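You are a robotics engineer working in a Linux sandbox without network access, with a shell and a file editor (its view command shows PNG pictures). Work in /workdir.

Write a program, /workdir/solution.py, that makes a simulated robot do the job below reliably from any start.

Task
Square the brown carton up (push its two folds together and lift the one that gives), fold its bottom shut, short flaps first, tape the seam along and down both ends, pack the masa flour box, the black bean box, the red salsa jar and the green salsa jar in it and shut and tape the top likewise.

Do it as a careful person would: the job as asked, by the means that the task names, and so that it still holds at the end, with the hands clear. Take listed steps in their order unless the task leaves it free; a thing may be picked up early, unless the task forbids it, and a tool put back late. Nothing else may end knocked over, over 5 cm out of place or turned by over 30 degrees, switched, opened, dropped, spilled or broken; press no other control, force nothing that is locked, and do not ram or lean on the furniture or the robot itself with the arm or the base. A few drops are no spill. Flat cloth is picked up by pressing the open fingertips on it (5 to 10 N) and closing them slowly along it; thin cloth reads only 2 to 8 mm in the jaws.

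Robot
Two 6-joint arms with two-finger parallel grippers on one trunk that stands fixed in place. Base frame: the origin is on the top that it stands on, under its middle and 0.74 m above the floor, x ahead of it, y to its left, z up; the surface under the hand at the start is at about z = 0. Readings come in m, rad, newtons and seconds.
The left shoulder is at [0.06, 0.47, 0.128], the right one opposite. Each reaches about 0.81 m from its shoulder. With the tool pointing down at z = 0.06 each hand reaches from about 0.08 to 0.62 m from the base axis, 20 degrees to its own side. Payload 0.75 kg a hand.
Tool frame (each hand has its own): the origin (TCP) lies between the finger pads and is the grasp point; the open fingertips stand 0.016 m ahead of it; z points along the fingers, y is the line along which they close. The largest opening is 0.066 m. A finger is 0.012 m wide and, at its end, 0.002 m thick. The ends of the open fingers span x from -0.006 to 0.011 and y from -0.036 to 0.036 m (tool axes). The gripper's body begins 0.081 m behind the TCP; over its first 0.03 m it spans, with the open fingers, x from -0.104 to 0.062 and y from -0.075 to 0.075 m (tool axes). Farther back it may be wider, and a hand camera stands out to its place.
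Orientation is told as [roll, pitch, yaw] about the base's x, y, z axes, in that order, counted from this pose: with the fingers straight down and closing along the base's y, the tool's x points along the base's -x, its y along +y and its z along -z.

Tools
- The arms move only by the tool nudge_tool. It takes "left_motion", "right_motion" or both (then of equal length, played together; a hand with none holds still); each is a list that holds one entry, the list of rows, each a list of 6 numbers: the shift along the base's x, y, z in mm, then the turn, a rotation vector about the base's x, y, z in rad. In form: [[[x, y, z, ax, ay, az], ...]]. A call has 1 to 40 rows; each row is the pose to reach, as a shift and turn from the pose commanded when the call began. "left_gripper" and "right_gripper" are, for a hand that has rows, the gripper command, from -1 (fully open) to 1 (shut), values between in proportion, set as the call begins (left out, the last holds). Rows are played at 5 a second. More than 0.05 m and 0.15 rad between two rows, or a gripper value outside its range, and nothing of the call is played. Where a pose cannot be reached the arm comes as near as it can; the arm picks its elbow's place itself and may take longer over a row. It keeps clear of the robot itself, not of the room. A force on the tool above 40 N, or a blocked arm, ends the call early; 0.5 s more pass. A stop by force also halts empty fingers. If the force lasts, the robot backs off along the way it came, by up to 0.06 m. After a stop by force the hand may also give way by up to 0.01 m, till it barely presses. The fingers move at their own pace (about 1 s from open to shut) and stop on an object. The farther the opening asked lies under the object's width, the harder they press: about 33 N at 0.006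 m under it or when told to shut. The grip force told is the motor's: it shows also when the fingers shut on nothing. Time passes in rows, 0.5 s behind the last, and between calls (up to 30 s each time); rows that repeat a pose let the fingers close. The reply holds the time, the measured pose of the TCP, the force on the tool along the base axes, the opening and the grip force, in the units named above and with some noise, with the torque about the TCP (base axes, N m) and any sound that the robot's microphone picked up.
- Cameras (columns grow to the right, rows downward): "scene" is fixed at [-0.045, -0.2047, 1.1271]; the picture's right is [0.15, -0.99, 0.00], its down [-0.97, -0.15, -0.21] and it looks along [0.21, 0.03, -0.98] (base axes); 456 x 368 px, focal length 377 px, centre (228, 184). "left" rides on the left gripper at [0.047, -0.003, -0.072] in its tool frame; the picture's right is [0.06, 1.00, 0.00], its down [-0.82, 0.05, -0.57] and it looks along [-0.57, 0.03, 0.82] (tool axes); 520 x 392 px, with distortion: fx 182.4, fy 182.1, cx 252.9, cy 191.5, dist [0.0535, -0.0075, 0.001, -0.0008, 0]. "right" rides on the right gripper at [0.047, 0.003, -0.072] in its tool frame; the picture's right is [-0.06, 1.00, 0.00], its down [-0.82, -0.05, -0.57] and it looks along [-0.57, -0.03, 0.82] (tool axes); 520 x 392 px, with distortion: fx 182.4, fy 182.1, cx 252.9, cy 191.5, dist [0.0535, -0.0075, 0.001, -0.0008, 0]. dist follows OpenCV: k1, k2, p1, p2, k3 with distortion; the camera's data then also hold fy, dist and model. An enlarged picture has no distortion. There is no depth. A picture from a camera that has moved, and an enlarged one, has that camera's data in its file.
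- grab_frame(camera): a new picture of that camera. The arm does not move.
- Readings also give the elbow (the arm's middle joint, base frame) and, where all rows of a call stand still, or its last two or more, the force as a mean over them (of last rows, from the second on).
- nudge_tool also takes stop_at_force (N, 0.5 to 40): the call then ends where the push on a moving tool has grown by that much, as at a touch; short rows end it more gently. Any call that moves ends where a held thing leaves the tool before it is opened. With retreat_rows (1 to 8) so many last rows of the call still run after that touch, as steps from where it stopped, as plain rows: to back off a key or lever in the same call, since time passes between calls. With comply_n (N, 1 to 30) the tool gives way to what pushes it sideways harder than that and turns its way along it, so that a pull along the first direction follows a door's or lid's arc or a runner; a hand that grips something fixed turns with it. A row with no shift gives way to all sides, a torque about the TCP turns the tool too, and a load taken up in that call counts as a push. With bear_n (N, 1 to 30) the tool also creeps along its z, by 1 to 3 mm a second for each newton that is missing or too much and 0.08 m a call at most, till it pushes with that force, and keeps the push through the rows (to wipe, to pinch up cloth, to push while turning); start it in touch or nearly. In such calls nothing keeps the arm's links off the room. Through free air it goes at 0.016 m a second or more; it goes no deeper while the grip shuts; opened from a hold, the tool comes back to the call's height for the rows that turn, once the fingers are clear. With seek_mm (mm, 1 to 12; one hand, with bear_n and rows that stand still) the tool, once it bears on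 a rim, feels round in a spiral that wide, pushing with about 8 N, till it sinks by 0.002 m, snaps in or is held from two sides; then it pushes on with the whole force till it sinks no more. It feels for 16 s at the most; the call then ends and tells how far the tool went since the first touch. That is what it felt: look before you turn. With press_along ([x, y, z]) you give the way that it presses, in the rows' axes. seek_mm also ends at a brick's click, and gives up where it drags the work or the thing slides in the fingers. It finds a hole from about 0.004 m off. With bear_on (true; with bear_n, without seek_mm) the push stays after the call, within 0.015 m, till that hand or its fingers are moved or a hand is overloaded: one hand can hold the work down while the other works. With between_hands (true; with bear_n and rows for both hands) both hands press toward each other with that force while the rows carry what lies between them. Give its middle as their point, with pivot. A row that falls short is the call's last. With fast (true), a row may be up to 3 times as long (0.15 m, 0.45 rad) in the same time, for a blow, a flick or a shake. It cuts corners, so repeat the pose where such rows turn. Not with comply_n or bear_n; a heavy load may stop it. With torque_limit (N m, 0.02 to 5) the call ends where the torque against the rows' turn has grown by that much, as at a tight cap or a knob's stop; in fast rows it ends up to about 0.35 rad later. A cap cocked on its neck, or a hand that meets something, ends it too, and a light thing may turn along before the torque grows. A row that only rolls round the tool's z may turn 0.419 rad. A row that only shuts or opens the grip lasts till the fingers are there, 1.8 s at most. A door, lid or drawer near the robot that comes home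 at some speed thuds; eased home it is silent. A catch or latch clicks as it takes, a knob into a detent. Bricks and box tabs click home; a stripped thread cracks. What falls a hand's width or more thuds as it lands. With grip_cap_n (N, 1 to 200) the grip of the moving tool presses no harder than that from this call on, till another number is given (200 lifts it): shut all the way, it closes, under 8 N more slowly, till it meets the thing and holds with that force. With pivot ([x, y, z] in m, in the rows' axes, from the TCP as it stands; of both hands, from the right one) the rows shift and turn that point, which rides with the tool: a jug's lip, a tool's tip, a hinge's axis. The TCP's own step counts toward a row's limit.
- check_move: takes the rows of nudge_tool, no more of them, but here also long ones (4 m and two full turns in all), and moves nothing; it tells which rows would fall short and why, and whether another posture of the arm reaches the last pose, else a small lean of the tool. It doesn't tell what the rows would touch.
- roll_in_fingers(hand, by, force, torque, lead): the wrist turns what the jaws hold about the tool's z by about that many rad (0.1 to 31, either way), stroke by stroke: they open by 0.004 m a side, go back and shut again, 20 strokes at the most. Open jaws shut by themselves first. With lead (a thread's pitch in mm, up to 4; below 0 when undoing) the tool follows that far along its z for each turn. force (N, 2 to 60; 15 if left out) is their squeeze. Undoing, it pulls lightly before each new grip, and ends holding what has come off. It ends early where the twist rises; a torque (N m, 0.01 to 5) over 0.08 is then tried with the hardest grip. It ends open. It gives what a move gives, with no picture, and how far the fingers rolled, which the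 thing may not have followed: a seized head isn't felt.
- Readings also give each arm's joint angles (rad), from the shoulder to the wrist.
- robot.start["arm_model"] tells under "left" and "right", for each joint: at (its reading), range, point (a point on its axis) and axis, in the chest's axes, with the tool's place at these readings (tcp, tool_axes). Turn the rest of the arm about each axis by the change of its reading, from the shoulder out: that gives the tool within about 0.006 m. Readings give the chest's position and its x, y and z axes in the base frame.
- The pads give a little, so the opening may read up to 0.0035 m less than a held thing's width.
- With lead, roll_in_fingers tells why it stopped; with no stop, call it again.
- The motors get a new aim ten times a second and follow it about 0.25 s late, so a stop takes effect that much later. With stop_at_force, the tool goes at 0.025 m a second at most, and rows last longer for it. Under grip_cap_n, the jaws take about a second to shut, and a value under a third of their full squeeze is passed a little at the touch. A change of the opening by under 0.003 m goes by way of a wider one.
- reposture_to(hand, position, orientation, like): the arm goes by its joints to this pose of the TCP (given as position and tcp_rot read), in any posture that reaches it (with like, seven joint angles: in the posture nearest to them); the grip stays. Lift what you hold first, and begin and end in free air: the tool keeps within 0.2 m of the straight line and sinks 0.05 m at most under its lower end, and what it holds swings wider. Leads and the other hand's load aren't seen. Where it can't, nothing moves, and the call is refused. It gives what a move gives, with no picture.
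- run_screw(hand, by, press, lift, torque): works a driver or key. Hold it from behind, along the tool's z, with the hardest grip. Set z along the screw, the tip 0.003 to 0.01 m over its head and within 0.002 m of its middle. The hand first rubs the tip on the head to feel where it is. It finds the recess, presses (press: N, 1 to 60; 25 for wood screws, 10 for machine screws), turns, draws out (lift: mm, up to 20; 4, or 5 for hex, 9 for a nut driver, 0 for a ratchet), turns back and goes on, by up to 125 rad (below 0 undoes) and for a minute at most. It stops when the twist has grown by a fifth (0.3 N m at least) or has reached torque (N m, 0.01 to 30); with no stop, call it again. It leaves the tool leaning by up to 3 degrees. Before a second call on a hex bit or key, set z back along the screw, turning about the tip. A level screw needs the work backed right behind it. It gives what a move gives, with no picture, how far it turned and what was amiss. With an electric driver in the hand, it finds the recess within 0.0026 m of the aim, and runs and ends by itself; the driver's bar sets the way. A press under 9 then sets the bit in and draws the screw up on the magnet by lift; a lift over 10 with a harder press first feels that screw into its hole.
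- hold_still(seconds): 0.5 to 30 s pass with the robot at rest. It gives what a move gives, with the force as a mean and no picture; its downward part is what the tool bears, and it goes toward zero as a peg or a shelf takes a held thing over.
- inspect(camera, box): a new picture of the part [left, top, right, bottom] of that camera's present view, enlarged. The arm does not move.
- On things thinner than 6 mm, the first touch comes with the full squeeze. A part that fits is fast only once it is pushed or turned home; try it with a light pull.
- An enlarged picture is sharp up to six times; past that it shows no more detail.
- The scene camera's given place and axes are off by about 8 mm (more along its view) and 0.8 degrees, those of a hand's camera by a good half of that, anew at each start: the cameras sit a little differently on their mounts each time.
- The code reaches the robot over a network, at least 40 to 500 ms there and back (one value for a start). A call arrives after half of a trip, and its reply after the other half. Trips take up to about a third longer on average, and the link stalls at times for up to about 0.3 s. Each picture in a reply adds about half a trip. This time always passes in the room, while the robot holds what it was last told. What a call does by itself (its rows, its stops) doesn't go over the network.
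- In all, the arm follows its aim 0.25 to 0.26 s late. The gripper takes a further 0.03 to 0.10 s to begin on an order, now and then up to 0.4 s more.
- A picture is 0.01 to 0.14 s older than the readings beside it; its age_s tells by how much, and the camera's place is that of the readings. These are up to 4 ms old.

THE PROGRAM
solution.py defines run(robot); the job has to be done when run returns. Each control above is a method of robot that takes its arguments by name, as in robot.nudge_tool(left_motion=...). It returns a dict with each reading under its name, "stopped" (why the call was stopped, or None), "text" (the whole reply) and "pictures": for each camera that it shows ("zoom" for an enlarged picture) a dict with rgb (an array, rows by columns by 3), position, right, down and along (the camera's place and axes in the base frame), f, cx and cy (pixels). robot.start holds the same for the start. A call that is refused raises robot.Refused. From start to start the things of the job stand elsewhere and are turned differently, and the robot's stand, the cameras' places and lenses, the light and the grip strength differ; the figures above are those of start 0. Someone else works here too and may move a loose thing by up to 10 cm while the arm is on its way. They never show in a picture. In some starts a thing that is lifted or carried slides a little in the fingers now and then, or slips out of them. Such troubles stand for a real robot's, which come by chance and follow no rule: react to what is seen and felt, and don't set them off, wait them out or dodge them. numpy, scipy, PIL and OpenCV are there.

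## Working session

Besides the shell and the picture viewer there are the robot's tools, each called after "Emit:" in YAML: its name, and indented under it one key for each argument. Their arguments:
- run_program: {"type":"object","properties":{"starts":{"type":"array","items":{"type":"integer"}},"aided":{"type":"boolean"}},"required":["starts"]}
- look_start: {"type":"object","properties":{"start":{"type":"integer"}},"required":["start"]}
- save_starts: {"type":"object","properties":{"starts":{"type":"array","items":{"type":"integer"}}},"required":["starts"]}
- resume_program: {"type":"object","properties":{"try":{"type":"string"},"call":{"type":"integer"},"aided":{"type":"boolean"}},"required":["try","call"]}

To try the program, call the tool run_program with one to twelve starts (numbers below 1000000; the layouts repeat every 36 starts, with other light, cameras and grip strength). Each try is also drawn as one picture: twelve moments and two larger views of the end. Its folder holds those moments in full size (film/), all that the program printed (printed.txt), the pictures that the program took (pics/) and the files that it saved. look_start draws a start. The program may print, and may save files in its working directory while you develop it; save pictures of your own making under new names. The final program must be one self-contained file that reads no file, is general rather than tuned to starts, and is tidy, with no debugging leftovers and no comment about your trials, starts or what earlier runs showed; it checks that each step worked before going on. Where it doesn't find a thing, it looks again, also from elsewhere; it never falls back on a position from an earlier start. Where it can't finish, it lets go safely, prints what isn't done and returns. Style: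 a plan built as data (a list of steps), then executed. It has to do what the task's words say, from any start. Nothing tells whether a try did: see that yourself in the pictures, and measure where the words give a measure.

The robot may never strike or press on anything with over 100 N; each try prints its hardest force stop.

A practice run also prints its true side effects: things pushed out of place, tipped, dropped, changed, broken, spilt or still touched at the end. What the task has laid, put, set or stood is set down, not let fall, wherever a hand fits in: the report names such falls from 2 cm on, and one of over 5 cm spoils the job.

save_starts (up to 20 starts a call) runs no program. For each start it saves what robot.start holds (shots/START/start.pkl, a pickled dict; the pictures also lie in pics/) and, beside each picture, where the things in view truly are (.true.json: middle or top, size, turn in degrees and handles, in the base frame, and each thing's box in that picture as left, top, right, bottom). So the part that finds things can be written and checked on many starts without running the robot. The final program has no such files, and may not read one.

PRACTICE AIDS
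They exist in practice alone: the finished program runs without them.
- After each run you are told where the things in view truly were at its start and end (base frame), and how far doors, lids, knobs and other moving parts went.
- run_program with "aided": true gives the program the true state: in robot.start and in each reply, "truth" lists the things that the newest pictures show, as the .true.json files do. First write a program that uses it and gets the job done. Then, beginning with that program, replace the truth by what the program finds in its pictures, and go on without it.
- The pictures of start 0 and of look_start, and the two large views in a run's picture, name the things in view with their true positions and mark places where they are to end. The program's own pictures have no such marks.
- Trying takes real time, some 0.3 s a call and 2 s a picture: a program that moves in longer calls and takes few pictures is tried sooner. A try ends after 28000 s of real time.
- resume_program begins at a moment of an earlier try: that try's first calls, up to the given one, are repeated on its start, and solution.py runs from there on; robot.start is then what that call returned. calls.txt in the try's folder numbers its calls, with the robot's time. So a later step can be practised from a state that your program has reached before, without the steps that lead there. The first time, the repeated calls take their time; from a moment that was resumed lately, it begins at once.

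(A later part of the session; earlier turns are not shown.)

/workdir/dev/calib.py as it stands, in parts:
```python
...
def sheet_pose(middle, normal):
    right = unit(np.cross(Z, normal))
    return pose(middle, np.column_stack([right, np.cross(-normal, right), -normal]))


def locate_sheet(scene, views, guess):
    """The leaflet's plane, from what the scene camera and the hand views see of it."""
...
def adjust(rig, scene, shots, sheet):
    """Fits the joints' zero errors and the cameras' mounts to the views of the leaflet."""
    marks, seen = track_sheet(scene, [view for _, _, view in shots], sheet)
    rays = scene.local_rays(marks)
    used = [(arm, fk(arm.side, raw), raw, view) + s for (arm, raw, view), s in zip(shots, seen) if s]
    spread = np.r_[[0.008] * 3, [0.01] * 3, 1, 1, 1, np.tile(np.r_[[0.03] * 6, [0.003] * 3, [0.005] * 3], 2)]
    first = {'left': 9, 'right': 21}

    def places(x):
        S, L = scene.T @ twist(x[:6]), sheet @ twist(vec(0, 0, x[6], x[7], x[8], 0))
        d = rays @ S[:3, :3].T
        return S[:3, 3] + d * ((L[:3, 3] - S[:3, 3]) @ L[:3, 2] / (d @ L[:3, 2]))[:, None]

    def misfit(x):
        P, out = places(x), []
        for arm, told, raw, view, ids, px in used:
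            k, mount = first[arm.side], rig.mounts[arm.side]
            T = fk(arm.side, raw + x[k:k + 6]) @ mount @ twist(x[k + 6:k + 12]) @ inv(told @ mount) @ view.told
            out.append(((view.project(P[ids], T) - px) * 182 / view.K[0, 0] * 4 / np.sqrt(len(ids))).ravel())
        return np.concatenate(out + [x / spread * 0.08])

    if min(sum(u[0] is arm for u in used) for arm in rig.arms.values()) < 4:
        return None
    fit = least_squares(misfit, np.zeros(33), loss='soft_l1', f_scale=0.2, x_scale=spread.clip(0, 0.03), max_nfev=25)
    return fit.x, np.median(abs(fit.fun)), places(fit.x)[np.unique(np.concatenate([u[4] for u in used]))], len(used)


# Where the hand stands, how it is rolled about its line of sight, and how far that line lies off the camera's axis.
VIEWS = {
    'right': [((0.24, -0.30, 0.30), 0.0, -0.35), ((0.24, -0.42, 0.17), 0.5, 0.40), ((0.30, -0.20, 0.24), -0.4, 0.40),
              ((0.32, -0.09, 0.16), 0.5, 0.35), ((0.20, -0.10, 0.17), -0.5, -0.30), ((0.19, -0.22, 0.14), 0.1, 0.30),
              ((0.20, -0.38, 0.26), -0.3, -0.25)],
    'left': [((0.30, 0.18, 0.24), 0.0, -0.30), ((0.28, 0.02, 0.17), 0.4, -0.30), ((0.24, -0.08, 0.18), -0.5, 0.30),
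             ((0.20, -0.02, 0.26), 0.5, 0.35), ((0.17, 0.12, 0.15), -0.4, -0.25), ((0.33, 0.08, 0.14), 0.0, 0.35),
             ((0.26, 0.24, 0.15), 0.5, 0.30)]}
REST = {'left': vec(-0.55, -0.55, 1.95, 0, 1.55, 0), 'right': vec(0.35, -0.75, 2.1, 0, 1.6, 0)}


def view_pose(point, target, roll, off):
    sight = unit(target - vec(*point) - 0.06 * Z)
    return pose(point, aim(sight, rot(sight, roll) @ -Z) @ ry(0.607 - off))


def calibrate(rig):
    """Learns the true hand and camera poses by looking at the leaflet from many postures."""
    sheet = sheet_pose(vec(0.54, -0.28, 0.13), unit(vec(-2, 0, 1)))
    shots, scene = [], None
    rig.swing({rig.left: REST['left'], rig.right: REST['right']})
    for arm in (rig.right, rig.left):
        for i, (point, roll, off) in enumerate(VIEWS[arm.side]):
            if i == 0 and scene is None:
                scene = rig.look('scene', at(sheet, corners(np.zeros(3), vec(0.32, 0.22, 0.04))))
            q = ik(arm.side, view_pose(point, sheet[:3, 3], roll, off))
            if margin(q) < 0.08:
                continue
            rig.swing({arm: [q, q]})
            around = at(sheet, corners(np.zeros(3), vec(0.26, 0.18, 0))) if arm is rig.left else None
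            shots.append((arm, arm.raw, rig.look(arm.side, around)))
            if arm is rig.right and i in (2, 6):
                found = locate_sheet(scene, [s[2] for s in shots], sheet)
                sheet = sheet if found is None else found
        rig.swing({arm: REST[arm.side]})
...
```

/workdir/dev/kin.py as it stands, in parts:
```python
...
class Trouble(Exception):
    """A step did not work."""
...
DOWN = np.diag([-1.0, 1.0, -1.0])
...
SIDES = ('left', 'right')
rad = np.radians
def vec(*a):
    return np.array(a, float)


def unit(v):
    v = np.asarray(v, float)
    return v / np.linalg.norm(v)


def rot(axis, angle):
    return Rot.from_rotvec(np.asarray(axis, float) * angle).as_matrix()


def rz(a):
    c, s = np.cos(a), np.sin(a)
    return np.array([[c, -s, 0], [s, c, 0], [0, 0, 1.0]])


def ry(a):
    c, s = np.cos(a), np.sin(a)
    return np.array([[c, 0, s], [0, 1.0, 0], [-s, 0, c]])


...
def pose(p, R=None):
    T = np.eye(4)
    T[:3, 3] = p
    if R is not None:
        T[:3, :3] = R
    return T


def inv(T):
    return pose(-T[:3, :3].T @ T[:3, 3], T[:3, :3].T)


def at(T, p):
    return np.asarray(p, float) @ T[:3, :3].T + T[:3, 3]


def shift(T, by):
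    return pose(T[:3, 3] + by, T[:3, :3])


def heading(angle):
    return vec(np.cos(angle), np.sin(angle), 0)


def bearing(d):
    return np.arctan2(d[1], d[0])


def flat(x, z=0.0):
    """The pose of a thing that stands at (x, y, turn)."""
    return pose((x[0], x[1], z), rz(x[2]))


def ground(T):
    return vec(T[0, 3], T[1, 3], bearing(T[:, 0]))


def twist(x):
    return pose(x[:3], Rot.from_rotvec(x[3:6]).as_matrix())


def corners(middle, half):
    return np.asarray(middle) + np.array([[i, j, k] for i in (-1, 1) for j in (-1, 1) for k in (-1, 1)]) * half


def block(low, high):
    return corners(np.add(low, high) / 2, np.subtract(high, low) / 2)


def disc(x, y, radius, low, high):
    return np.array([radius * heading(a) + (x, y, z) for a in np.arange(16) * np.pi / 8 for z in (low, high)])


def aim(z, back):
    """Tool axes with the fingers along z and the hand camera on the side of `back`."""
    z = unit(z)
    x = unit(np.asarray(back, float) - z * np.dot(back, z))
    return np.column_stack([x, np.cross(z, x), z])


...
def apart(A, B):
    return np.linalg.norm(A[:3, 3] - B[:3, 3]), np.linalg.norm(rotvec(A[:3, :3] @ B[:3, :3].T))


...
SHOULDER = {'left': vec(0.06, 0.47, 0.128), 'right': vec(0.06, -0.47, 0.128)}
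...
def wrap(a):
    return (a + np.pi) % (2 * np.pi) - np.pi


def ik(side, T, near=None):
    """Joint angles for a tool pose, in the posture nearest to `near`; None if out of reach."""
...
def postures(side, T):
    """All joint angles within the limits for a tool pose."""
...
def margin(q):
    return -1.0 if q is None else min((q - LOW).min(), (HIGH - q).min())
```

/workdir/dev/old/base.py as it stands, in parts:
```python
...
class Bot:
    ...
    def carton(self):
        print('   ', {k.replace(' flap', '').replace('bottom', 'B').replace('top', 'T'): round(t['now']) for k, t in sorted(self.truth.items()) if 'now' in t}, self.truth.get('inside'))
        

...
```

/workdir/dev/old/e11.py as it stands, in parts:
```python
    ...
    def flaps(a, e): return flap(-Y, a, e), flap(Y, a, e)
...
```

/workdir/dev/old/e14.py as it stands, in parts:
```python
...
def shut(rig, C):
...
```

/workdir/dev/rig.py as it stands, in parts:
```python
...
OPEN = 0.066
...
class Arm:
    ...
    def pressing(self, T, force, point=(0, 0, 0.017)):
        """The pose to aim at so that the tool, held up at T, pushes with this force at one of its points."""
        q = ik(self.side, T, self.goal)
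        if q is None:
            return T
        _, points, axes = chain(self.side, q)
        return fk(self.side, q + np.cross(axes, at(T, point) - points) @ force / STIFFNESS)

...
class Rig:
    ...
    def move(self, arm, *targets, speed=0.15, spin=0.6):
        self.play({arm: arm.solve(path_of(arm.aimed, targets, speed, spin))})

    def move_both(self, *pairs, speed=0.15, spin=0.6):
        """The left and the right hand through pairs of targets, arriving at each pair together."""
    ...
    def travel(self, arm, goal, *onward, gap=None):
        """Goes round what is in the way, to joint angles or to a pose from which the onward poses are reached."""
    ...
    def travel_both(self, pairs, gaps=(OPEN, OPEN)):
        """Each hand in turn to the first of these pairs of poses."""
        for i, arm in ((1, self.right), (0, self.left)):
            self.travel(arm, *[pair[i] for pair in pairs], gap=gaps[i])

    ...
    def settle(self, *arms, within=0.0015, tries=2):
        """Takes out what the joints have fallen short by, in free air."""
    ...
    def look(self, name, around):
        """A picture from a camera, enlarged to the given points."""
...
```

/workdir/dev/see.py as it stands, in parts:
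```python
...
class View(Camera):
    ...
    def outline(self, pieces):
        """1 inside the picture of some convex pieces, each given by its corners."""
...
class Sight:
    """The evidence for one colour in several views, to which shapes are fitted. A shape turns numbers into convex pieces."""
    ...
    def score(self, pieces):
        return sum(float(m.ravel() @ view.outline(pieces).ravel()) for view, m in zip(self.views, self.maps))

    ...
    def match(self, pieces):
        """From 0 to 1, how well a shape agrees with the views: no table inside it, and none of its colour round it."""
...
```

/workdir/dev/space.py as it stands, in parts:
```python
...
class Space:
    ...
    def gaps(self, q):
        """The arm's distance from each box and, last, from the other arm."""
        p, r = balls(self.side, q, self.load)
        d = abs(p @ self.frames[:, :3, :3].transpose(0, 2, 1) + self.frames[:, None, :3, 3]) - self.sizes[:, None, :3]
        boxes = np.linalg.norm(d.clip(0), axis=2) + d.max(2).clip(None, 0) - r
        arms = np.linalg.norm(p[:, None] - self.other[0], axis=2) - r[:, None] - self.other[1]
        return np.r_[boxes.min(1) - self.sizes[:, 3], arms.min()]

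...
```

```bash
cd /workdir/dev; python3 - <<'E'
s=open('calib.py').read()
a=s.index("    if min(sum(u[0]"); 
s=s[:a]+'''    if min(sum(u[0] is arm for u in used) for arm in rig.arms.values()) < 4:
        raise Trouble('the leaflet was not seen well enough to calibrate on')
    fit = least_squares(misfit, np.zeros(33), loss='soft_l1', f_scale=0.2, x_scale=spread.clip(0, 0.03), max_nfev=25)
    if np.median(abs(fit.fun)) > 0.2:
        raise Trouble('the views of the leaflet do not agree')
    rig.scene.T = rig.scene.T @ twist(fit.x[:6])
    for side, k in first.items():
        arm = rig.arms[side]
        arm.offset, arm.lens = fit.x[k:k + 6], twist(fit.x[k + 6:k + 12])
        arm.goal = arm.goal + arm.offset
    times = np.bincount(np.concatenate([u[4] for u in used]), minlength=len(marks))
    return places(fit.x)[times >= 3]


# Where the hand stands, how it is rolled about its line of sight, and how far that line lies off the camera's axis.
VIEWS = {
    'right': [((0.24, -0.30, 0.30), 0.0, -0.35), ((0.24, -0.42, 0.17), 0.5, 0.40), ((0.30, -0.20, 0.24), -0.4, 0.40),
              ((0.32, -0.09, 0.16), 0.5, 0.35), ((0.20, -0.10, 0.17), -0.5, -0.30), ((0.19, -0.22, 0.15), 0.1, 0.30),
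              ((0.20, -0.38, 0.26), -0.3, -0.25)],
    'left': [((0.30, 0.18, 0.24), 0.0, -0.30), ((0.28, 0.02, 0.17), 0.4, -0.30), ((0.17, 0.12, 0.16), -0.4, -0.35),
             ((0.34, 0.26, 0.18), 0.5, -0.35), ((0.33, 0.10, 0.16), 0.0, 0.35), ((0.26, -0.06, 0.19), -0.5, 0.30),
             ((0.25, 0.01, 0.27), 0.5, 0.35)]}


def sighting(sight, roll, off):
    """Tool axes for which a line of sight lies this far above the middle of the hand camera's picture."""
    return aim(sight, rot(unit(sight), roll) @ -Z) @ ry(0.607 - off)


def calibrate(job):
    """Learns the true poses of the hands and the cameras by looking at the leaflet from many postures."""
    sheet, shots = sheet_pose(vec(0.54, -0.28, 0.13), unit(vec(-2, 0, 1))), []
    job.boxes['leaflet'] = (pose((0.68, -0.28, 0.04), ry(0.55)), vec(0.23, 0.31, 0.3, 0))
    job.boxes['unseen things'] = (pose((0.3, -0.15, 0)), vec(0.4, 0.45, 0.078, 0))
    job.rest()
    scene = job.look('scene', at(sheet, corners(0, vec(0.32, 0.22, 0.04))))
    for arm in (job.right, job.left):
        for i, (point, roll, off) in enumerate(VIEWS[arm.side]):
            q = ik(arm.side, pose(point, sighting(sheet[:3, 3] - point - 0.06 * Z, roll, off)))
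            if margin(q) > 0.08:
                job.travel(arm, q)
                shots.append((arm, arm.raw, job.look(arm.side, at(sheet, corners(0, vec(0.27, 0.19, 0))))))
            if arm is job.right and i in (2, 6):
                found = locate_sheet(scene, [view for _, _, view in shots], sheet)
                sheet = sheet if found is None else found
        job.rest()
    marks = adjust(job, job.look('scene', at(sheet, corners(0, vec(0.24, 0.18, 0)))), shots, sheet)
    normal = np.linalg.svd(marks - marks.mean(0))[2][2]
    sheet = sheet_pose(marks.mean(0), normal * np.sign(normal[2]))
    across = at(inv(sheet), marks)[:, 0]
    sheet = sheet @ pose(((across.min() + across.max()) / 2, (0.133 - sheet[2, 3]) / sheet[2, 1], 0.03))
    job.boxes['leaflet'] = (sheet, vec(0.215, 0.16, 0.03, 0))
    job.pieces['leaflet'] = np.array([at(sheet, corners((x, y, -0.03), vec(0.07, 0.08, 0))) for x in (-0.14, 0, 0.14) for y in (-0.08, 0.08)])
'''
open('calib.py','w').write(s)
E
cat > things.py <<'E'


# ---- The things ----

MASA, BEANS, RED_JAR, GREEN_JAR = 'masa flour box', 'black bean box', 'red salsa jar', 'green salsa jar'
JARS = (RED_JAR, GREEN_JAR)
GOODS = {MASA: ('yellow', vec(0.085, 0.045, 0.075)), BEANS: ('blue', vec(0.07, 0.04, 0.065)),
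         RED_JAR: ('gold', vec(0.054, 0.054, 0.072)), GREEN_JAR: ('gold', vec(0.054, 0.054, 0.072))}
LOOKALIKES = {'card': ('leaflet', 'gun'), 'red or orange': ('leaflet',), 'yellow': JARS, 'gold': (MASA, *JARS), 'blue': ()}

# The carton's frame lies amid its walls, with x along the seam. For each upper flap: the way it folds, how far its
# crease lies from the middle and above it, and its half width.
FLAPS = {'near': (X, 0.105, 0.047, 0.075), 'far': (-X, 0.105, 0.047, 0.075),
         'right': (Y, 0.075, 0.051, 0.105), 'left': (-Y, 0.075, 0.051, 0.105)}
CARD, FLAP, TOP = 0.0035, 0.075, 0.054
ON_FLAPS, ON_BOTTOM = 0.126, 0.0525
BLANK = block((-0.126, -0.181, 0), (0.126, 0.181, 0.01))[None]

# The gun's frame lies amid its roller, with x away from the handle, y toward the roll, and z up when it lies.
HANDLE, ROLL = block((-0.291, 0.026, -0.017), (-0.156, 0.048, 0.016)), vec(-0.103, 0.062, 0)
GUN = np.array([np.resize(HANDLE, (32, 3)), disc(*ROLL[:2], 0.053, -0.024, 0.024)])
GUN_BALLS = np.array([(0, 0, 0.018, 0.014), (0, 0, -0.018, 0.014), (-0.04, 0.02, 0, 0.035)]
                     + [(x, 0.037, 0, 0.02) for x in (-0.215, -0.245, -0.275)]
                     + [(*(ROLL + 0.026 * heading(a)), 0.032) for a in np.arange(6) * np.pi / 3])


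def shape_of(name):
    """The shape of one of the goods at (x, y, turn); of a jar, only the lid."""
    size = GOODS[name][1]
    piece = disc(0, 0, 0.0258, size[2] - 0.01, size[2]) if name in JARS else block(size * (-0.5, -0.5, 0), size * (0.5, 0.5, 1))
    return lambda x: at(flat(x), piece[None])


def blank_shape(x):
    return at(flat(x), BLANK)


def gun_shape(x):
    """The lying gun, by the place of its roll."""
    return at(flat(x, 0.03), GUN - ROLL)


def tube_shape(x):
    """The carton as it lies on a long wall at (x, y, turn), with its short walls raised by an angle."""
    up = 2 * 0.075 * vec(0, -np.cos(x[3]), np.sin(x[3]))
    folds = np.array([0.105 * Y, 0.105 * Y + up, up - 0.105 * Y, -0.105 * Y]) + CARD * Z
    pieces = [[p + end * half * X + out * np.cross(unit(b - a), X) for p in (a, b) for end in (-1, 1) for out in (0, CARD)]
              for a, b, half in zip(folds, np.roll(folds, -1, 0), (0.122, 0.126, 0.122, 0.126))]
    return at(flat(x), pieces)


def on_flap(name, angle, radius, out=0.0):
    """A point in the carton's frame, this far along a flap that is folded in by some degrees, and this far outside it."""
    d, half, height, _ = FLAPS[name]
    c, s = np.cos(rad(angle)), np.sin(rad(angle))
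    return height * Z - half * d + radius * (c * Z + s * d) + out * (s * Z - c * d)


def carton_shape(x, level):
    """The standing carton at (x, y, turn) with its middle at this level; then its shear and its upper flaps' angles."""
    pieces = []
    for (name, (d, half, height, width)), angle in zip(FLAPS.items(), x[4:]):
        ends = [side * np.cross(Z, d) for side in (-1, 1)]
        pieces.append([end * (width + CARD) + z * Z - (half + out) * d for end in ends for z in (-level, height) for out in (0, CARD)])
        pieces.append([end * width + on_flap(name, angle, r, out) for end in ends for r in (0, FLAP) for out in (0, CARD)])
    if level == ON_BOTTOM:
        pieces.append(block((-0.105, -0.075, -level), (0.105, 0.075, -0.045)))
    return at(flat(x, level), np.array(pieces) @ np.array([[1, 0, 0], [x[3], 1, 0], [0, 0, 1]]))


SPOT = vec(0.235, 0.0, rad(20))
REST = {'left': vec(-0.55, -0.55, 1.95, 0, 1.55, 0), 'right': vec(0.35, -0.75, 2.1, 0, 1.6, 0)}
# Places from which a hand looks down on the table.
STATIONS = (('left', vec(0.27, 0.08, 0.3)), ('right', vec(0.27, -0.3, 0.3)), ('left', vec(0.42, 0.45, 0.3)),
            ('left', vec(0.17, 0.12, 0.26)), ('right', vec(0.2, -0.15, 0.26)), ('right', vec(0.35, -0.15, 0.3)))


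class Job(Rig):
    """The robot together with what it knows of the things on the table."""

    def __init__(self, robot):
        super().__init__(robot)
        self.places, self.pieces, self.packed = {}, {}, []
        self.blank = self.tube = self.carton = self.flaps = self.gun_home = self.gun_grip = None

    def note(self, name, place, pieces, box, size):
        self.places[name], self.pieces[name], self.boxes[name] = place, pieces, (box, vec(*size))

    def forget(self, name):
        self.pieces.pop(name, None)
        self.boxes.pop(name, None)

    def sight(self, views, colour, without=()):
        return Sight(views, colour, [self.pieces[n] for n in LOOKALIKES[colour] if n in self.pieces and n not in without])

    def rest(self):
        for arm in sorted(self.arms.values(), key=lambda arm: -arm.T[2, 3]):
            self.travel(arm, REST[arm.side])

    def watch(self, arm, target):
        """Takes a free hand to where its camera looks down on a place from the arm's own side."""
        eye = vec(*target[:2], 0.35) + 0.25 * unit((SHOULDER[arm.side] - target) * (1, 1, 0))
        R = sighting(target - eye, 0, 0.4)
        self.travel(arm, pose(eye - R @ self.mounts[arm.side][:3, 3], R), gap=OPEN)

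    def search(self, what, near, find):
        """Gathers views, from the stations nearest to a place first, until `find` is content with them."""
        region = corners((0.22, -0.1, 0.03), vec(0.26, 0.45, 0.03))
        views = [self.look('scene', np.vstack([region, corners(near, 0.1)]))]
        for side, p in sorted(STATIONS, key=lambda station: np.linalg.norm(station[1] - near)):
            self.travel(self.arms[side], pose(p, DOWN), gap=OPEN)
            views.append(self.look(side, corners(p * (1, 1, 0), vec(0.3, 0.6, 0))))
            self.travel(self.arms[side], REST[side])
            if find(views):
                return
        raise Trouble('%s could not be found' % what)

    # The goods

    def note_good(self, name, x):
        size = GOODS[name][1]
        box = (0, 0, size[2] / 2 - 0.022, 0.027) if name in JARS else (*size / 2, 0)
        self.note(name, flat(x), shape_of(name)(x), flat(x, size[2] / 2), box)

    def in_carton(self, x):
        return bool(self.packed) and (abs(at(inv(self.carton), (x[0], x[1], 0))[:2]) < (0.105, 0.075)).all()

    def find_goods(self, views):
        """Finds all goods that are not packed yet; False if one is missing."""
        for names in ((BEANS,), (MASA,), JARS):
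            names = [name for name in names if name not in self.packed]
            if not names:
                continue
            (colour, size), shape = GOODS[names[0]], shape_of(names[0])
            sight, found = self.sight(views, colour, JARS), []
            for x in sight.search(shape, size[2], size[0], [0] if names[0] in JARS else np.arange(6) * np.pi / 6):
                if sight.match(shape(x)) > 0.6 and not self.in_carton(x) and all(np.hypot(*(x - y)[:2]) > 0.04 for y in found):
                    found.append(x)
            if len(found) < len(names):
                return False
            reds = Sight(views, 'red')
            found = sorted(found[:len(names)], key=lambda x: -sum(
                (m.clip(0) * view.outline(disc(x[0], x[1], 0.027, 0, 0.06)[None])).sum() for view, m in zip(views, reds.maps)))
            for name, x in zip(names, found):
                self.note_good(name, x)
        return True

    def survey_goods(self, near):
        self.search('one of the goods', near, self.find_goods)

    def see_good(self, arm, name):
        """Measures one of the goods from the hand above it; False if it is not where it was."""
        (colour, size), shape, place = GOODS[name], shape_of(name), self.places[name]
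        view = self.look(arm.side, corners(at(place, size[2] * Z), vec(0.07, 0.07, 0)))
        for views in ([view], [view, None]):
            sight = self.sight([v or self.look('scene', corners(place[:3, 3], 0.1)) for v in views], colour, [name])
            x = sight.fit(shape, ground(place), (0.008, 0.008, 0.15))
            if sight.match(shape(x)) > 0.8 and apart(flat(x), place)[0] < 0.03:
                self.note_good(name, x)
                return True
        return False

    # The gun

    def find_gun(self, views):
        sight = self.sight(views, 'red or orange')
        for x in sight.search(gun_shape, 0.054, 0.09, np.arange(18) * np.pi / 9):
            if sight.match(gun_shape(x)) > 0.6 and sight.match(gun_shape(x)[:1]) > 0.4:
                G = flat(x, 0.03) @ pose(-ROLL)
                self.note('gun', G, gun_shape(x), G @ pose((-0.14, 0.055, 0)), (0.153, 0.062, 0.029, 0))
                return True
        return False

    # The carton

    def carton_views(self, pieces, watchers):
        """Views of the carton from the scene camera and both hands, of which these go to watch it first."""
        points = pieces.reshape(-1, 3)
        middle = (points.min(0) + points.max(0)) / 2
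        for arm in sorted(watchers, key=lambda arm: -arm.T[2, 3]):
            self.watch(arm, middle)
        around = points + 0.045 * np.sign(points - middle)
        return [self.look(name, around) for name in ('scene', *(arm.side for arm in watchers))]

    def find_blank(self, views):
        sight = self.sight(views, 'card')
        for x in sight.search(blank_shape, 0.01, 0.2, np.arange(-4, 4) * np.pi / 8)[:1]:
            if sight.match(blank_shape(x)) > 0.75:
                self.blank = vec(x[0], x[1], wrap(2 * x[2]) / 2)
                self.note('carton', flat(self.blank), blank_shape(x), flat(x), (0.126, 0.181, 0.011, 0))
                return True
        return False

    def note_tube(self, x):
        self.tube = vec(*x)
        lean = 0.075 * np.cos(x[3])
        self.note('carton', flat(x), tube_shape(x), flat(x) @ pose((0, -lean, 0)), (0.126, 0.108 + abs(lean), 0.007 + 0.15 * np.sin(x[3]), 0))

    def find_tube(self, views, guess):
        sight = self.sight(views, 'card')
        x = max((sight.fit(tube_shape, guess + (0, dy, 0, 0), (0.015, 0.015, 0.1, 0.15)) for dy in (0, -0.05)),
                key=lambda x: sight.score(tube_shape(x)))
        if sight.match(tube_shape(x)) < 0.75 or not rad(55) < x[3] < rad(125):
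            return False
        self.note_tube(x)
        return True

    def note_carton(self, place, flaps):
        """The standing carton's frame, and its upper flaps' angles in the order of FLAPS."""
        self.carton, self.flaps = place, dict(zip(FLAPS, flaps))
        pieces = carton_shape((*ground(place), 0, *flaps), place[2, 3])
        own = at(inv(place), pieces.reshape(-1, 3))
        self.note('carton', place, pieces, place @ pose((own.max(0) + own.min(0)) / 2), (*np.ptp(own, axis=0) / 2, 0))

    def see_carton(self, watchers=None):
        """Measures the standing carton and its upper flaps, beginning with what is expected of them."""
        level, start = self.carton[2, 3], vec(*ground(self.carton), 0, *self.flaps.values())
        sight = self.sight(self.carton_views(self.pieces['carton'], self.arms.values() if watchers is None else watchers), 'card')
        for reach in (0.015, 0.05):
            x = start.copy()
            x[:3] = sight.fit(lambda y: carton_shape((*y, *x[3:]), level), x[:3], (reach, reach, 6 * reach))
            x = sight.fit(lambda y: carton_shape(y, level), x, (0.005, 0.005, 0.03, 0.04, 15, 15, 15, 15), vec(0, 0, 0, 1, 1, 1, 1, 1) * 0.3)
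            if sight.match(carton_shape(x, level)) > 0.8:
                return self.note_carton(flat(x, level), x[4:])
        raise Trouble('the carton does not stand as it should')
E
cat > steps.py <<'E'


# ---- Hand poses at the work ----

def slant(d, dip):
    """Tool axes with the fingers along the level direction d, dipped by some degrees, and closing level."""
    c, s = np.cos(rad(dip)), np.sin(rad(dip))
    return aim(c * d - s * Z, -s * d - c * Z)


def tips(p, R):
    """The tool pose that has p midway between the fingertips."""
    return pose(p - R @ vec(0.0035, 0, 0.017), R)


def finger(p, R, d, gap=OPEN):
    """The tool pose that has the tip of the finger on the side of d at p."""
    return tips(p - R[:, 1] * np.sign(R[:, 1] @ d) * (gap / 2 + 0.001), R)


def on_wall(p, R, d):
    """The tool pose whose fingertips touch a wall at p with their leading corners, coming along d."""
    return tips(p - d * 0.005 * abs(R[:, 0] @ d), R)


def clamp(job, middle, axis, half, turns, force=0.0):
    """Poses of both hands that hold the carton between them along an axis that points to the left."""
    pair = []
    for arm, d, R in zip((job.left, job.right), (-axis, axis), turns):
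        pair.append(arm.pressing(on_wall(middle - d * half, R, d), force * d))
    return pair


# ---- Clearing the table and packing ----

PARKS = [SHOULDER['left'] * (1, 1, 0) + 0.38 * heading(a) for a in (0.46, 0.2, -0.06, -0.32)]
# Where each of the goods goes in the carton, and the side that the hand camera is on then.
SEATS = {MASA: (-0.05, -0.021, -X), BEANS: (0.052, -0.019, -X), RED_JAR: (-0.044, 0.039, Y), GREEN_JAR: (0.044, 0.039, Y)}


def best_grip(job, arm, name, depths, tilts):
    """The grip on one of the goods, as a tool pose in its frame, that leaves the most room; and that room."""
    space, place, options = job.space(arm, (name, 'table')), job.places[name], [(-1, None)]
    for turn in np.arange(0, 2 * np.pi, np.pi / 12 if name in JARS else np.pi):
        for depth in depths:
            for tilt in tilts:
                grip = pose((0, 0, GOODS[name][1][2] - depth), rz(turn) @ DOWN @ ry(-tilt))
                joints = [ik(arm.side, shift(place @ grip, up * Z)) for up in (0, 0.075)]
                if min(margin(q) for q in joints) > 0.12 and min(q[2] for q in joints) > 0.4:
                    room = min(0.008, *(space.gaps(q).min() for q in joints))
                    options.append((room - 0.012 * tilt - 0.2 * (depths[0] - depth) - 0.001 * abs(joints[0][5]), grip))
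    return max(options, key=lambda option: option[0])


def pick(job, arm, name, depths, tilts):
    """Looks at one of the goods from above and grips it; returns the grip."""
    size = GOODS[name][1]
    for _ in range(3):
        before, grip = job.places[name], best_grip(job, arm, name, depths, tilts)[1]
        if grip is None:
            raise Trouble('the %s is out of reach' % name)
        job.travel(arm, shift(before @ grip, 0.075 * Z), before @ grip, gap=OPEN)
        if not job.see_good(arm, name):
            raise Trouble('the %s is no longer where it was' % name)
        if name in JARS:
            job.places[name][:3, :3] = before[:3, :3]
        if apart(job.places[name], before)[0] < 0.012:
            break
    hold = job.places[name] @ grip
    job.move(arm, shift(hold, 0.045 * Z))
    job.settle(arm)
    job.move(arm, hold, speed=0.08)
    if arm.T[2, 3] - hold[2, 3] > 0.008:
        raise Trouble('the fingers came down on something by the %s' % name)
    job.grip(arm, 0)
    check_held(arm, name)
    job.forget(name)
    hull = [(x * (size[0] / 2 - 0.024), 0, z, 0.03) for x in (-1, 1) for z in (0.026, size[2] - 0.022)]
    arm.load = np.array([(*at(inv(grip), ball[:3]), ball[3]) for ball in hull])
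    arm.burden = vec(0, 0, 0.03, 0.2)
    return grip


def check_held(arm, name):
    if abs(arm.gap + 0.002 - GOODS[name][1][1]) > 0.007:
        raise Trouble('the %s is not between the fingers' % name)


def release(job, arm, gap):
    arm.load, arm.burden = None, np.zeros(4)
    job.grip(arm, gap)


def carry(job, arm, name, to):
    """Sets one of the goods down elsewhere, carrying it low."""
    grip = pick(job, arm, name, (0.02, 0.004), (0, 0.25, 0.5))
    place = pose(to, rz(bearing(to - SHOULDER[arm.side]) - bearing(-grip[:3, 0])))
    job.move(arm, shift(arm.aimed, 0.02 * Z), speed=0.08)
    job.travel(arm, shift(place @ grip, 0.02 * Z), place @ grip)
    check_held(arm, name)
    job.move(arm, place @ grip, speed=0.05)
    release(job, arm, OPEN)
    job.note_good(name, ground(place))
    job.move(arm, shift(place @ grip, 0.075 * Z))
    if not job.see_good(arm, name):
        raise Trouble('the %s does not stand where it was put' % name)


def survey(job):
    """Finds the goods, the tape gun and the flat carton."""
    job.search('one of the things', vec(0.27, -0.1, 0), lambda views: len(views) > 2 and
               job.find_goods(views) and job.find_gun(views) and job.find_blank(views))
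    job.gun_home = job.places['gun']
    del job.boxes['unseen things']


def clear_table(job):
    """Parks the goods at the left; the right hand first passes over what the left one cannot reach."""
    def room(p, but=None):
        return min(np.linalg.norm(job.places[name][:3, 3] - p) for name in GOODS if name != but)

    def rating(arm, name):
        return best_grip(job, arm, name, (0.02, 0.004), (0, 0.25, 0.5))[0]

    for _ in range(2 * len(GOODS)):
        waiting = [name for name in GOODS if job.places[name][0, 3] < 0.3 or job.places[name][1, 3] < 0.31]
        if not waiting:
            return
        job.travel(job.right, REST['right'])
        name = max(waiting, key=lambda name: rating(job.left, name) + 0.03 * job.places[name][1, 3])
        if rating(job.left, name) < -0.02:
            name = max(waiting, key=lambda name: rating(job.right, name))
            job.travel(job.left, REST['left'])
            between = [vec(x, y, 0) for x in (0.22, 0.17, 0.27) for y in (0.02, 0.06, -0.02)]
            carry(job, job.right, name, max(between, key=lambda p: min(room(p, name), 0.13)))
            job.travel(job.right, REST['right'])
        carry(job, job.left, name, max(PARKS, key=lambda p: min(room(p, name), 0.085)))
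    raise Trouble('the table could not be cleared')


def pack(job, name):
    """Lowers one of the goods into its seat in the carton, and looks that it stands there."""
    arm, (x, y, side), (colour, size) = job.left, SEATS[name], GOODS[name]
    job.watch(job.right, job.carton[:3, 3])
    grip = pick(job, arm, name, (0.002,), (0,))
    C = job.carton
    seat = pose(at(C, (x, y, size[2] - 0.047)), C[:3, :3] @ aim(-Z, side))
    way = [pose(at(C, (0.6 * x, 0.1, 0.195)), rot(C[:3, 0], rad(-15)) @ seat[:3, :3]),
           shift(seat, 0.105 * Z + 0.02 * C[:3, 1]), shift(seat, 0.08 * Z)]
    job.move(arm, shift(arm.aimed, 0.1 * Z), speed=0.1)
    job.travel(arm, *way, seat)
    job.move(arm, *way[1:], speed=0.1)
    job.settle(arm)
    check_held(arm, name)
    job.move(arm, seat, speed=0.06)
    if arm.T[2, 3] - seat[2, 3] > 0.025:
        job.move(arm, *way[::-1], speed=0.1)
        raise Trouble('the %s does not go down into the carton' % name)
    release(job, arm, size[1] + 0.005)
    job.packed.append(name)
    job.move(arm, *way[::-1])


# ---- Making up the carton ----

BLANK_SPOT = vec(0.225, 0.01, 0)


def slide_path(job, start, goal):
    """Places (x, y, turn) through which the flat carton can slide without meeting anything."""
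    posts = [(0, 0, 0.058)] + [(*at(job.places['gun'], ball[:3])[:2], ball[3] + 0.004) for ball in GUN_BALLS]
    sheet = job.boxes['leaflet'][0]
    posts += [(*at(sheet, (x, 0.133 / -sheet[2, 1], -0.03))[:2], 0.02) for x in np.linspace(-0.21, 0.21, 8)]
    posts, weights = np.array(posts), np.r_[30, [8] * len(GUN_BALLS), [30] * 8]
    n = int(np.linalg.norm((goal - start) * (1, 1, 0.25)) / 0.025) + 2

    def misfit(x):
        way = np.vstack([start, x.reshape(-1, 3), goal])
        out = [np.diff(way, axis=0) * (1, 1, 0.25), np.diff(way, 2, axis=0) * (1, 1, 0.25)]
        for place in way[1:-1]:
            d = abs(at(inv(flat(place)), posts * (1, 1, 0)))[:, :2] - (0.126, 0.181)
            out.append((np.linalg.norm(d.clip(0), axis=1) + d.max(1).clip(None, 0) - posts[:, 2]).clip(None, 0) * weights)
        return np.concatenate([part.ravel() for part in out])

    t = np.linspace(0, 1, n + 1)[1:-1, None]
    first = start + (goal - start) * t ** (0.4, 1.3, 1)
    return np.vstack([start, least_squares(misfit, first.ravel(), max_nfev=40).x.reshape(-1, 3), goal])


def slide_to_middle(job):
    """Presses the right fingertips on the flat carton and draws it in front of the robot, looking after each stretch."""
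    arm = job.right
    for _ in range(7):
        if not job.find_blank(job.carton_views(job.pieces['carton'], [job.left] if job.blank[1] < -0.15 else job.arms.values())):
            job.search('the flat carton', job.places['carton'][:3, 3], job.find_blank)
        if (abs(job.blank - BLANK_SPOT) < (0.015, 0.03, 0.15)).all():
            return
        way = slide_path(job, job.blank, BLANK_SPOT)[:10]
        touch = tips(vec(0, np.interp(job.blank[1], (-0.3, -0.1), (0.09, 0)), 0.0105), aim(-Z, -Y))
        poses = [flat(x) @ touch for x in way]
        job.travel(job.left, REST['left'])
        job.travel(arm, shift(poses[0], 0.04 * Z), *poses, gap=OPEN)
        job.move(arm, shift(poses[0], 0.01 * Z), arm.pressing(poses[0], -8 * Z), speed=0.06)
        job.move(arm, *[arm.pressing(T, -8 * Z + 3 * unit(T[:3, 3] - S[:3, 3])) for S, T in zip(poses, poses[1:])], speed=0.07)
        job.move(arm, shift(arm.T, 0.05 * Z), speed=0.08)
        job.blank = way[-1]
        job.note('carton', flat(way[-1]), blank_shape(way[-1]), flat(way[-1]), (0.126, 0.181, 0.011, 0))
        job.travel(arm, REST['right'])
    raise Trouble('the flat carton did not slide into place')


def square_up(job):
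    """Pushes the two folds together with a fingertip each, lifts the right one, and bends the creases past square."""
    left, right = job.left, job.right
    for low_left, low_right in ((0.003, 0.009), (0.002, 0.0075), (0.004, 0.0105), (0.003, 0.009)):
        B = flat(job.blank)
        f, s = B[:3, 0], B[:3, 1]
        turns = [aim(d * np.cos(rad(dip)) - Z * np.sin(rad(dip)), -f) for d, dip in ((-s, 45), (s, 60))]
        errors = np.zeros(2)

        def at_left(y, z):
            return finger(at(B, (0, y, z + errors[0])), turns[0], s, 0.012)

        def at_right(y, z):
            return finger(at(B, (0, y, z + errors[1])), turns[1], -s)

        def on_arc(angle, radius):
            return at_right(-0.03 - radius * np.cos(rad(angle)), 0.0037 + radius * np.sin(rad(angle)))

        def outside(z):
            return at_left(0.195, z), at_right(-0.195, z)

        job.travel_both([outside(0.04), outside(0)], (0.012, OPEN))
        job.move_both(outside(0.008), speed=0.08)
        job.settle(left, right)
        job.move_both(outside(-0.006), speed=0.03)
        errors += [arm.T[2, 3] - T[2, 3] for arm, T in zip((left, right), outside(0.0007))]
        job.move_both(outside(0.008), (at_left(0.19, low_left), at_right(-0.19, low_right)), speed=0.03)
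        job.settle(left, right, within=0.0007, tries=3)
        job.move_both((at_left(0.176, low_left), at_right(-0.175, low_right)), speed=0.03)
        arc = [on_arc(*a) for a in ((8, 0.145), (14, 0.145), (20, 0.145), (26, 0.145), (35, 0.145), (45, 0.145), (60, 0.143),
                                    (70, 0.14), (80, 0.134), (88, 0.12), (93, 0.113))]
        job.move(right, *arc, speed=0.05)
        guess = vec(*at(B, 0.075 * Y)[:2], job.blank[2], np.pi / 2)
        if job.find_tube(job.carton_views(tube_shape(guess), []) + [job.look(side, tube_shape(guess)) for side in SIDES], guess):
            break
        job.move(right, *arc[::-1], at_right(-0.18, 0.009), speed=0.06)
        job.move_both(outside(0.012), outside(0.06), speed=0.06)
        slide_to_middle(job)
    else:
        raise Trouble('the fold does not give')
    job.move(left, shift(left.aimed, 0.12 * s + 0.015 * Z))
    beyond = [shift(on_arc(a, 0.15 - 0.036 / np.sin(rad(a))), -0.003 * s) for a in (105, 115, 125)]
    job.move(right, *beyond, speed=0.05)
    job.move(right, *beyond[1::-1], on_arc(90, 0.14), on_arc(70, 0.17), on_arc(50, 0.19), speed=0.08)
    job.note_tube(guess - (0, 0.03, 0, 0.12))


def stand_up(job):
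    """Holds the tube by its short walls and stands it on its top flaps."""
    if not job.find_tube(job.carton_views(job.pieces['carton'], job.arms.values()), job.tube):
        raise Trouble('the carton is not open')
    T, angle = flat(job.tube), job.tube[3]
    middle, yaw = at(T, CARD * Z + 0.075 * vec(0, -np.cos(angle), np.sin(angle))), job.tube[2] + np.pi / 2
    spot, across = vec(*SPOT[:2], ON_FLAPS), rad(80)

    def held(p, yaw, roll, half=0.106, force=6):
        u = heading(yaw)
        return clamp(job, p, u, half, [rot(u, rad(roll)) @ aim(d, -Z) for d in (-u, u)], force)

    way = [held(middle + 0.02 * Z, yaw, 0, 0.145, 0), held(middle, yaw, 0, 0.13, 0), held(middle, yaw, 0),
           held(middle + 0.085 * Z, yaw, 0), *[held(spot + 0.045 * Z, across, roll) for roll in (30, 60, 90)],
           held(spot, across, 90), held(spot, across, 90, 0.145, 0)]
    job.travel_both(way)
    job.move_both(way[1])
    job.settle(job.left, job.right)
    job.move_both(way[2], speed=0.04)
    job.move_both(*way[3:-2], speed=0.1)
    job.move_both(*way[-2:], speed=0.05)
    job.note_carton(pose(spot, rz(across)), (0, 0, 0, 0))
    job.see_carton()


def crease_short_flaps(job):
    """Folds the short flaps right in once, from both sides, so that they stay half shut."""
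    C = job.carton

    def pushed(angle, dip):
        return [C @ tips(on_flap(name, angle, 0.05, 0.005), slant(FLAPS[name][0], dip)) for name in ('far', 'near')]

    way = [pushed(-40, 25)] + [pushed(angle, 35 + 0.2 * angle) for angle in np.linspace(-10, 105, 9)]
    job.travel_both([[shift(T, -0.02 * T[:3, 2]) for T in way[0]]] + way)
    job.move_both(*way, speed=0.08)
    job.move_both(*way[::-1])
    job.note_carton(C, (50, 50, 0, 0))


def turn_to_spot(job):
    """Holds the standing carton by its short walls and turns its seam away from the robot."""
    start, goal = ground(job.carton), SPOT

    def held(t, up=0.0, half=0.106, force=6):
        x = start + (goal - start) * t
        u = heading(x[2])
        turns = [rz(rad(35) * t) @ rot(u, np.pi / 2) @ aim(d, -Z) for d in (-u, u)]
        return clamp(job, vec(x[0], x[1], ON_FLAPS + up), u, half, turns, force)

    way = [held(0, 0, 0.135, 0), held(0), *[held(t, 0.012) for t in np.linspace(0, 1, 7)], held(1), held(1, 0, 0.13, 0)]
    job.move_both(way[0])
    job.move_both(way[1], speed=0.04)
    job.move_both(*way[2:-2], speed=0.1)
    job.move_both(*way[-2:], speed=0.05)
    job.note_carton(flat(SPOT, ON_FLAPS), job.flaps.values())
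    job.see_carton()
E
cat > plan.py <<'E'


# ---- The plan ----

PLAN = [
    ('calibrate the arms and cameras', calibrate),
    ('find the things', survey),
    ('clear the table', clear_table),
    ('slide the carton to the middle', slide_to_middle),
    ('square the carton up', square_up),
    ('stand the carton on its top', stand_up),
    ('crease the short bottom flaps', crease_short_flaps),
    ('turn the carton', turn_to_spot),
]
E
echo "kin.py cam.py see.py space.py rig.py calib.py things.py steps.py plan.py" > parts.txt
```

```text
(no output)
```

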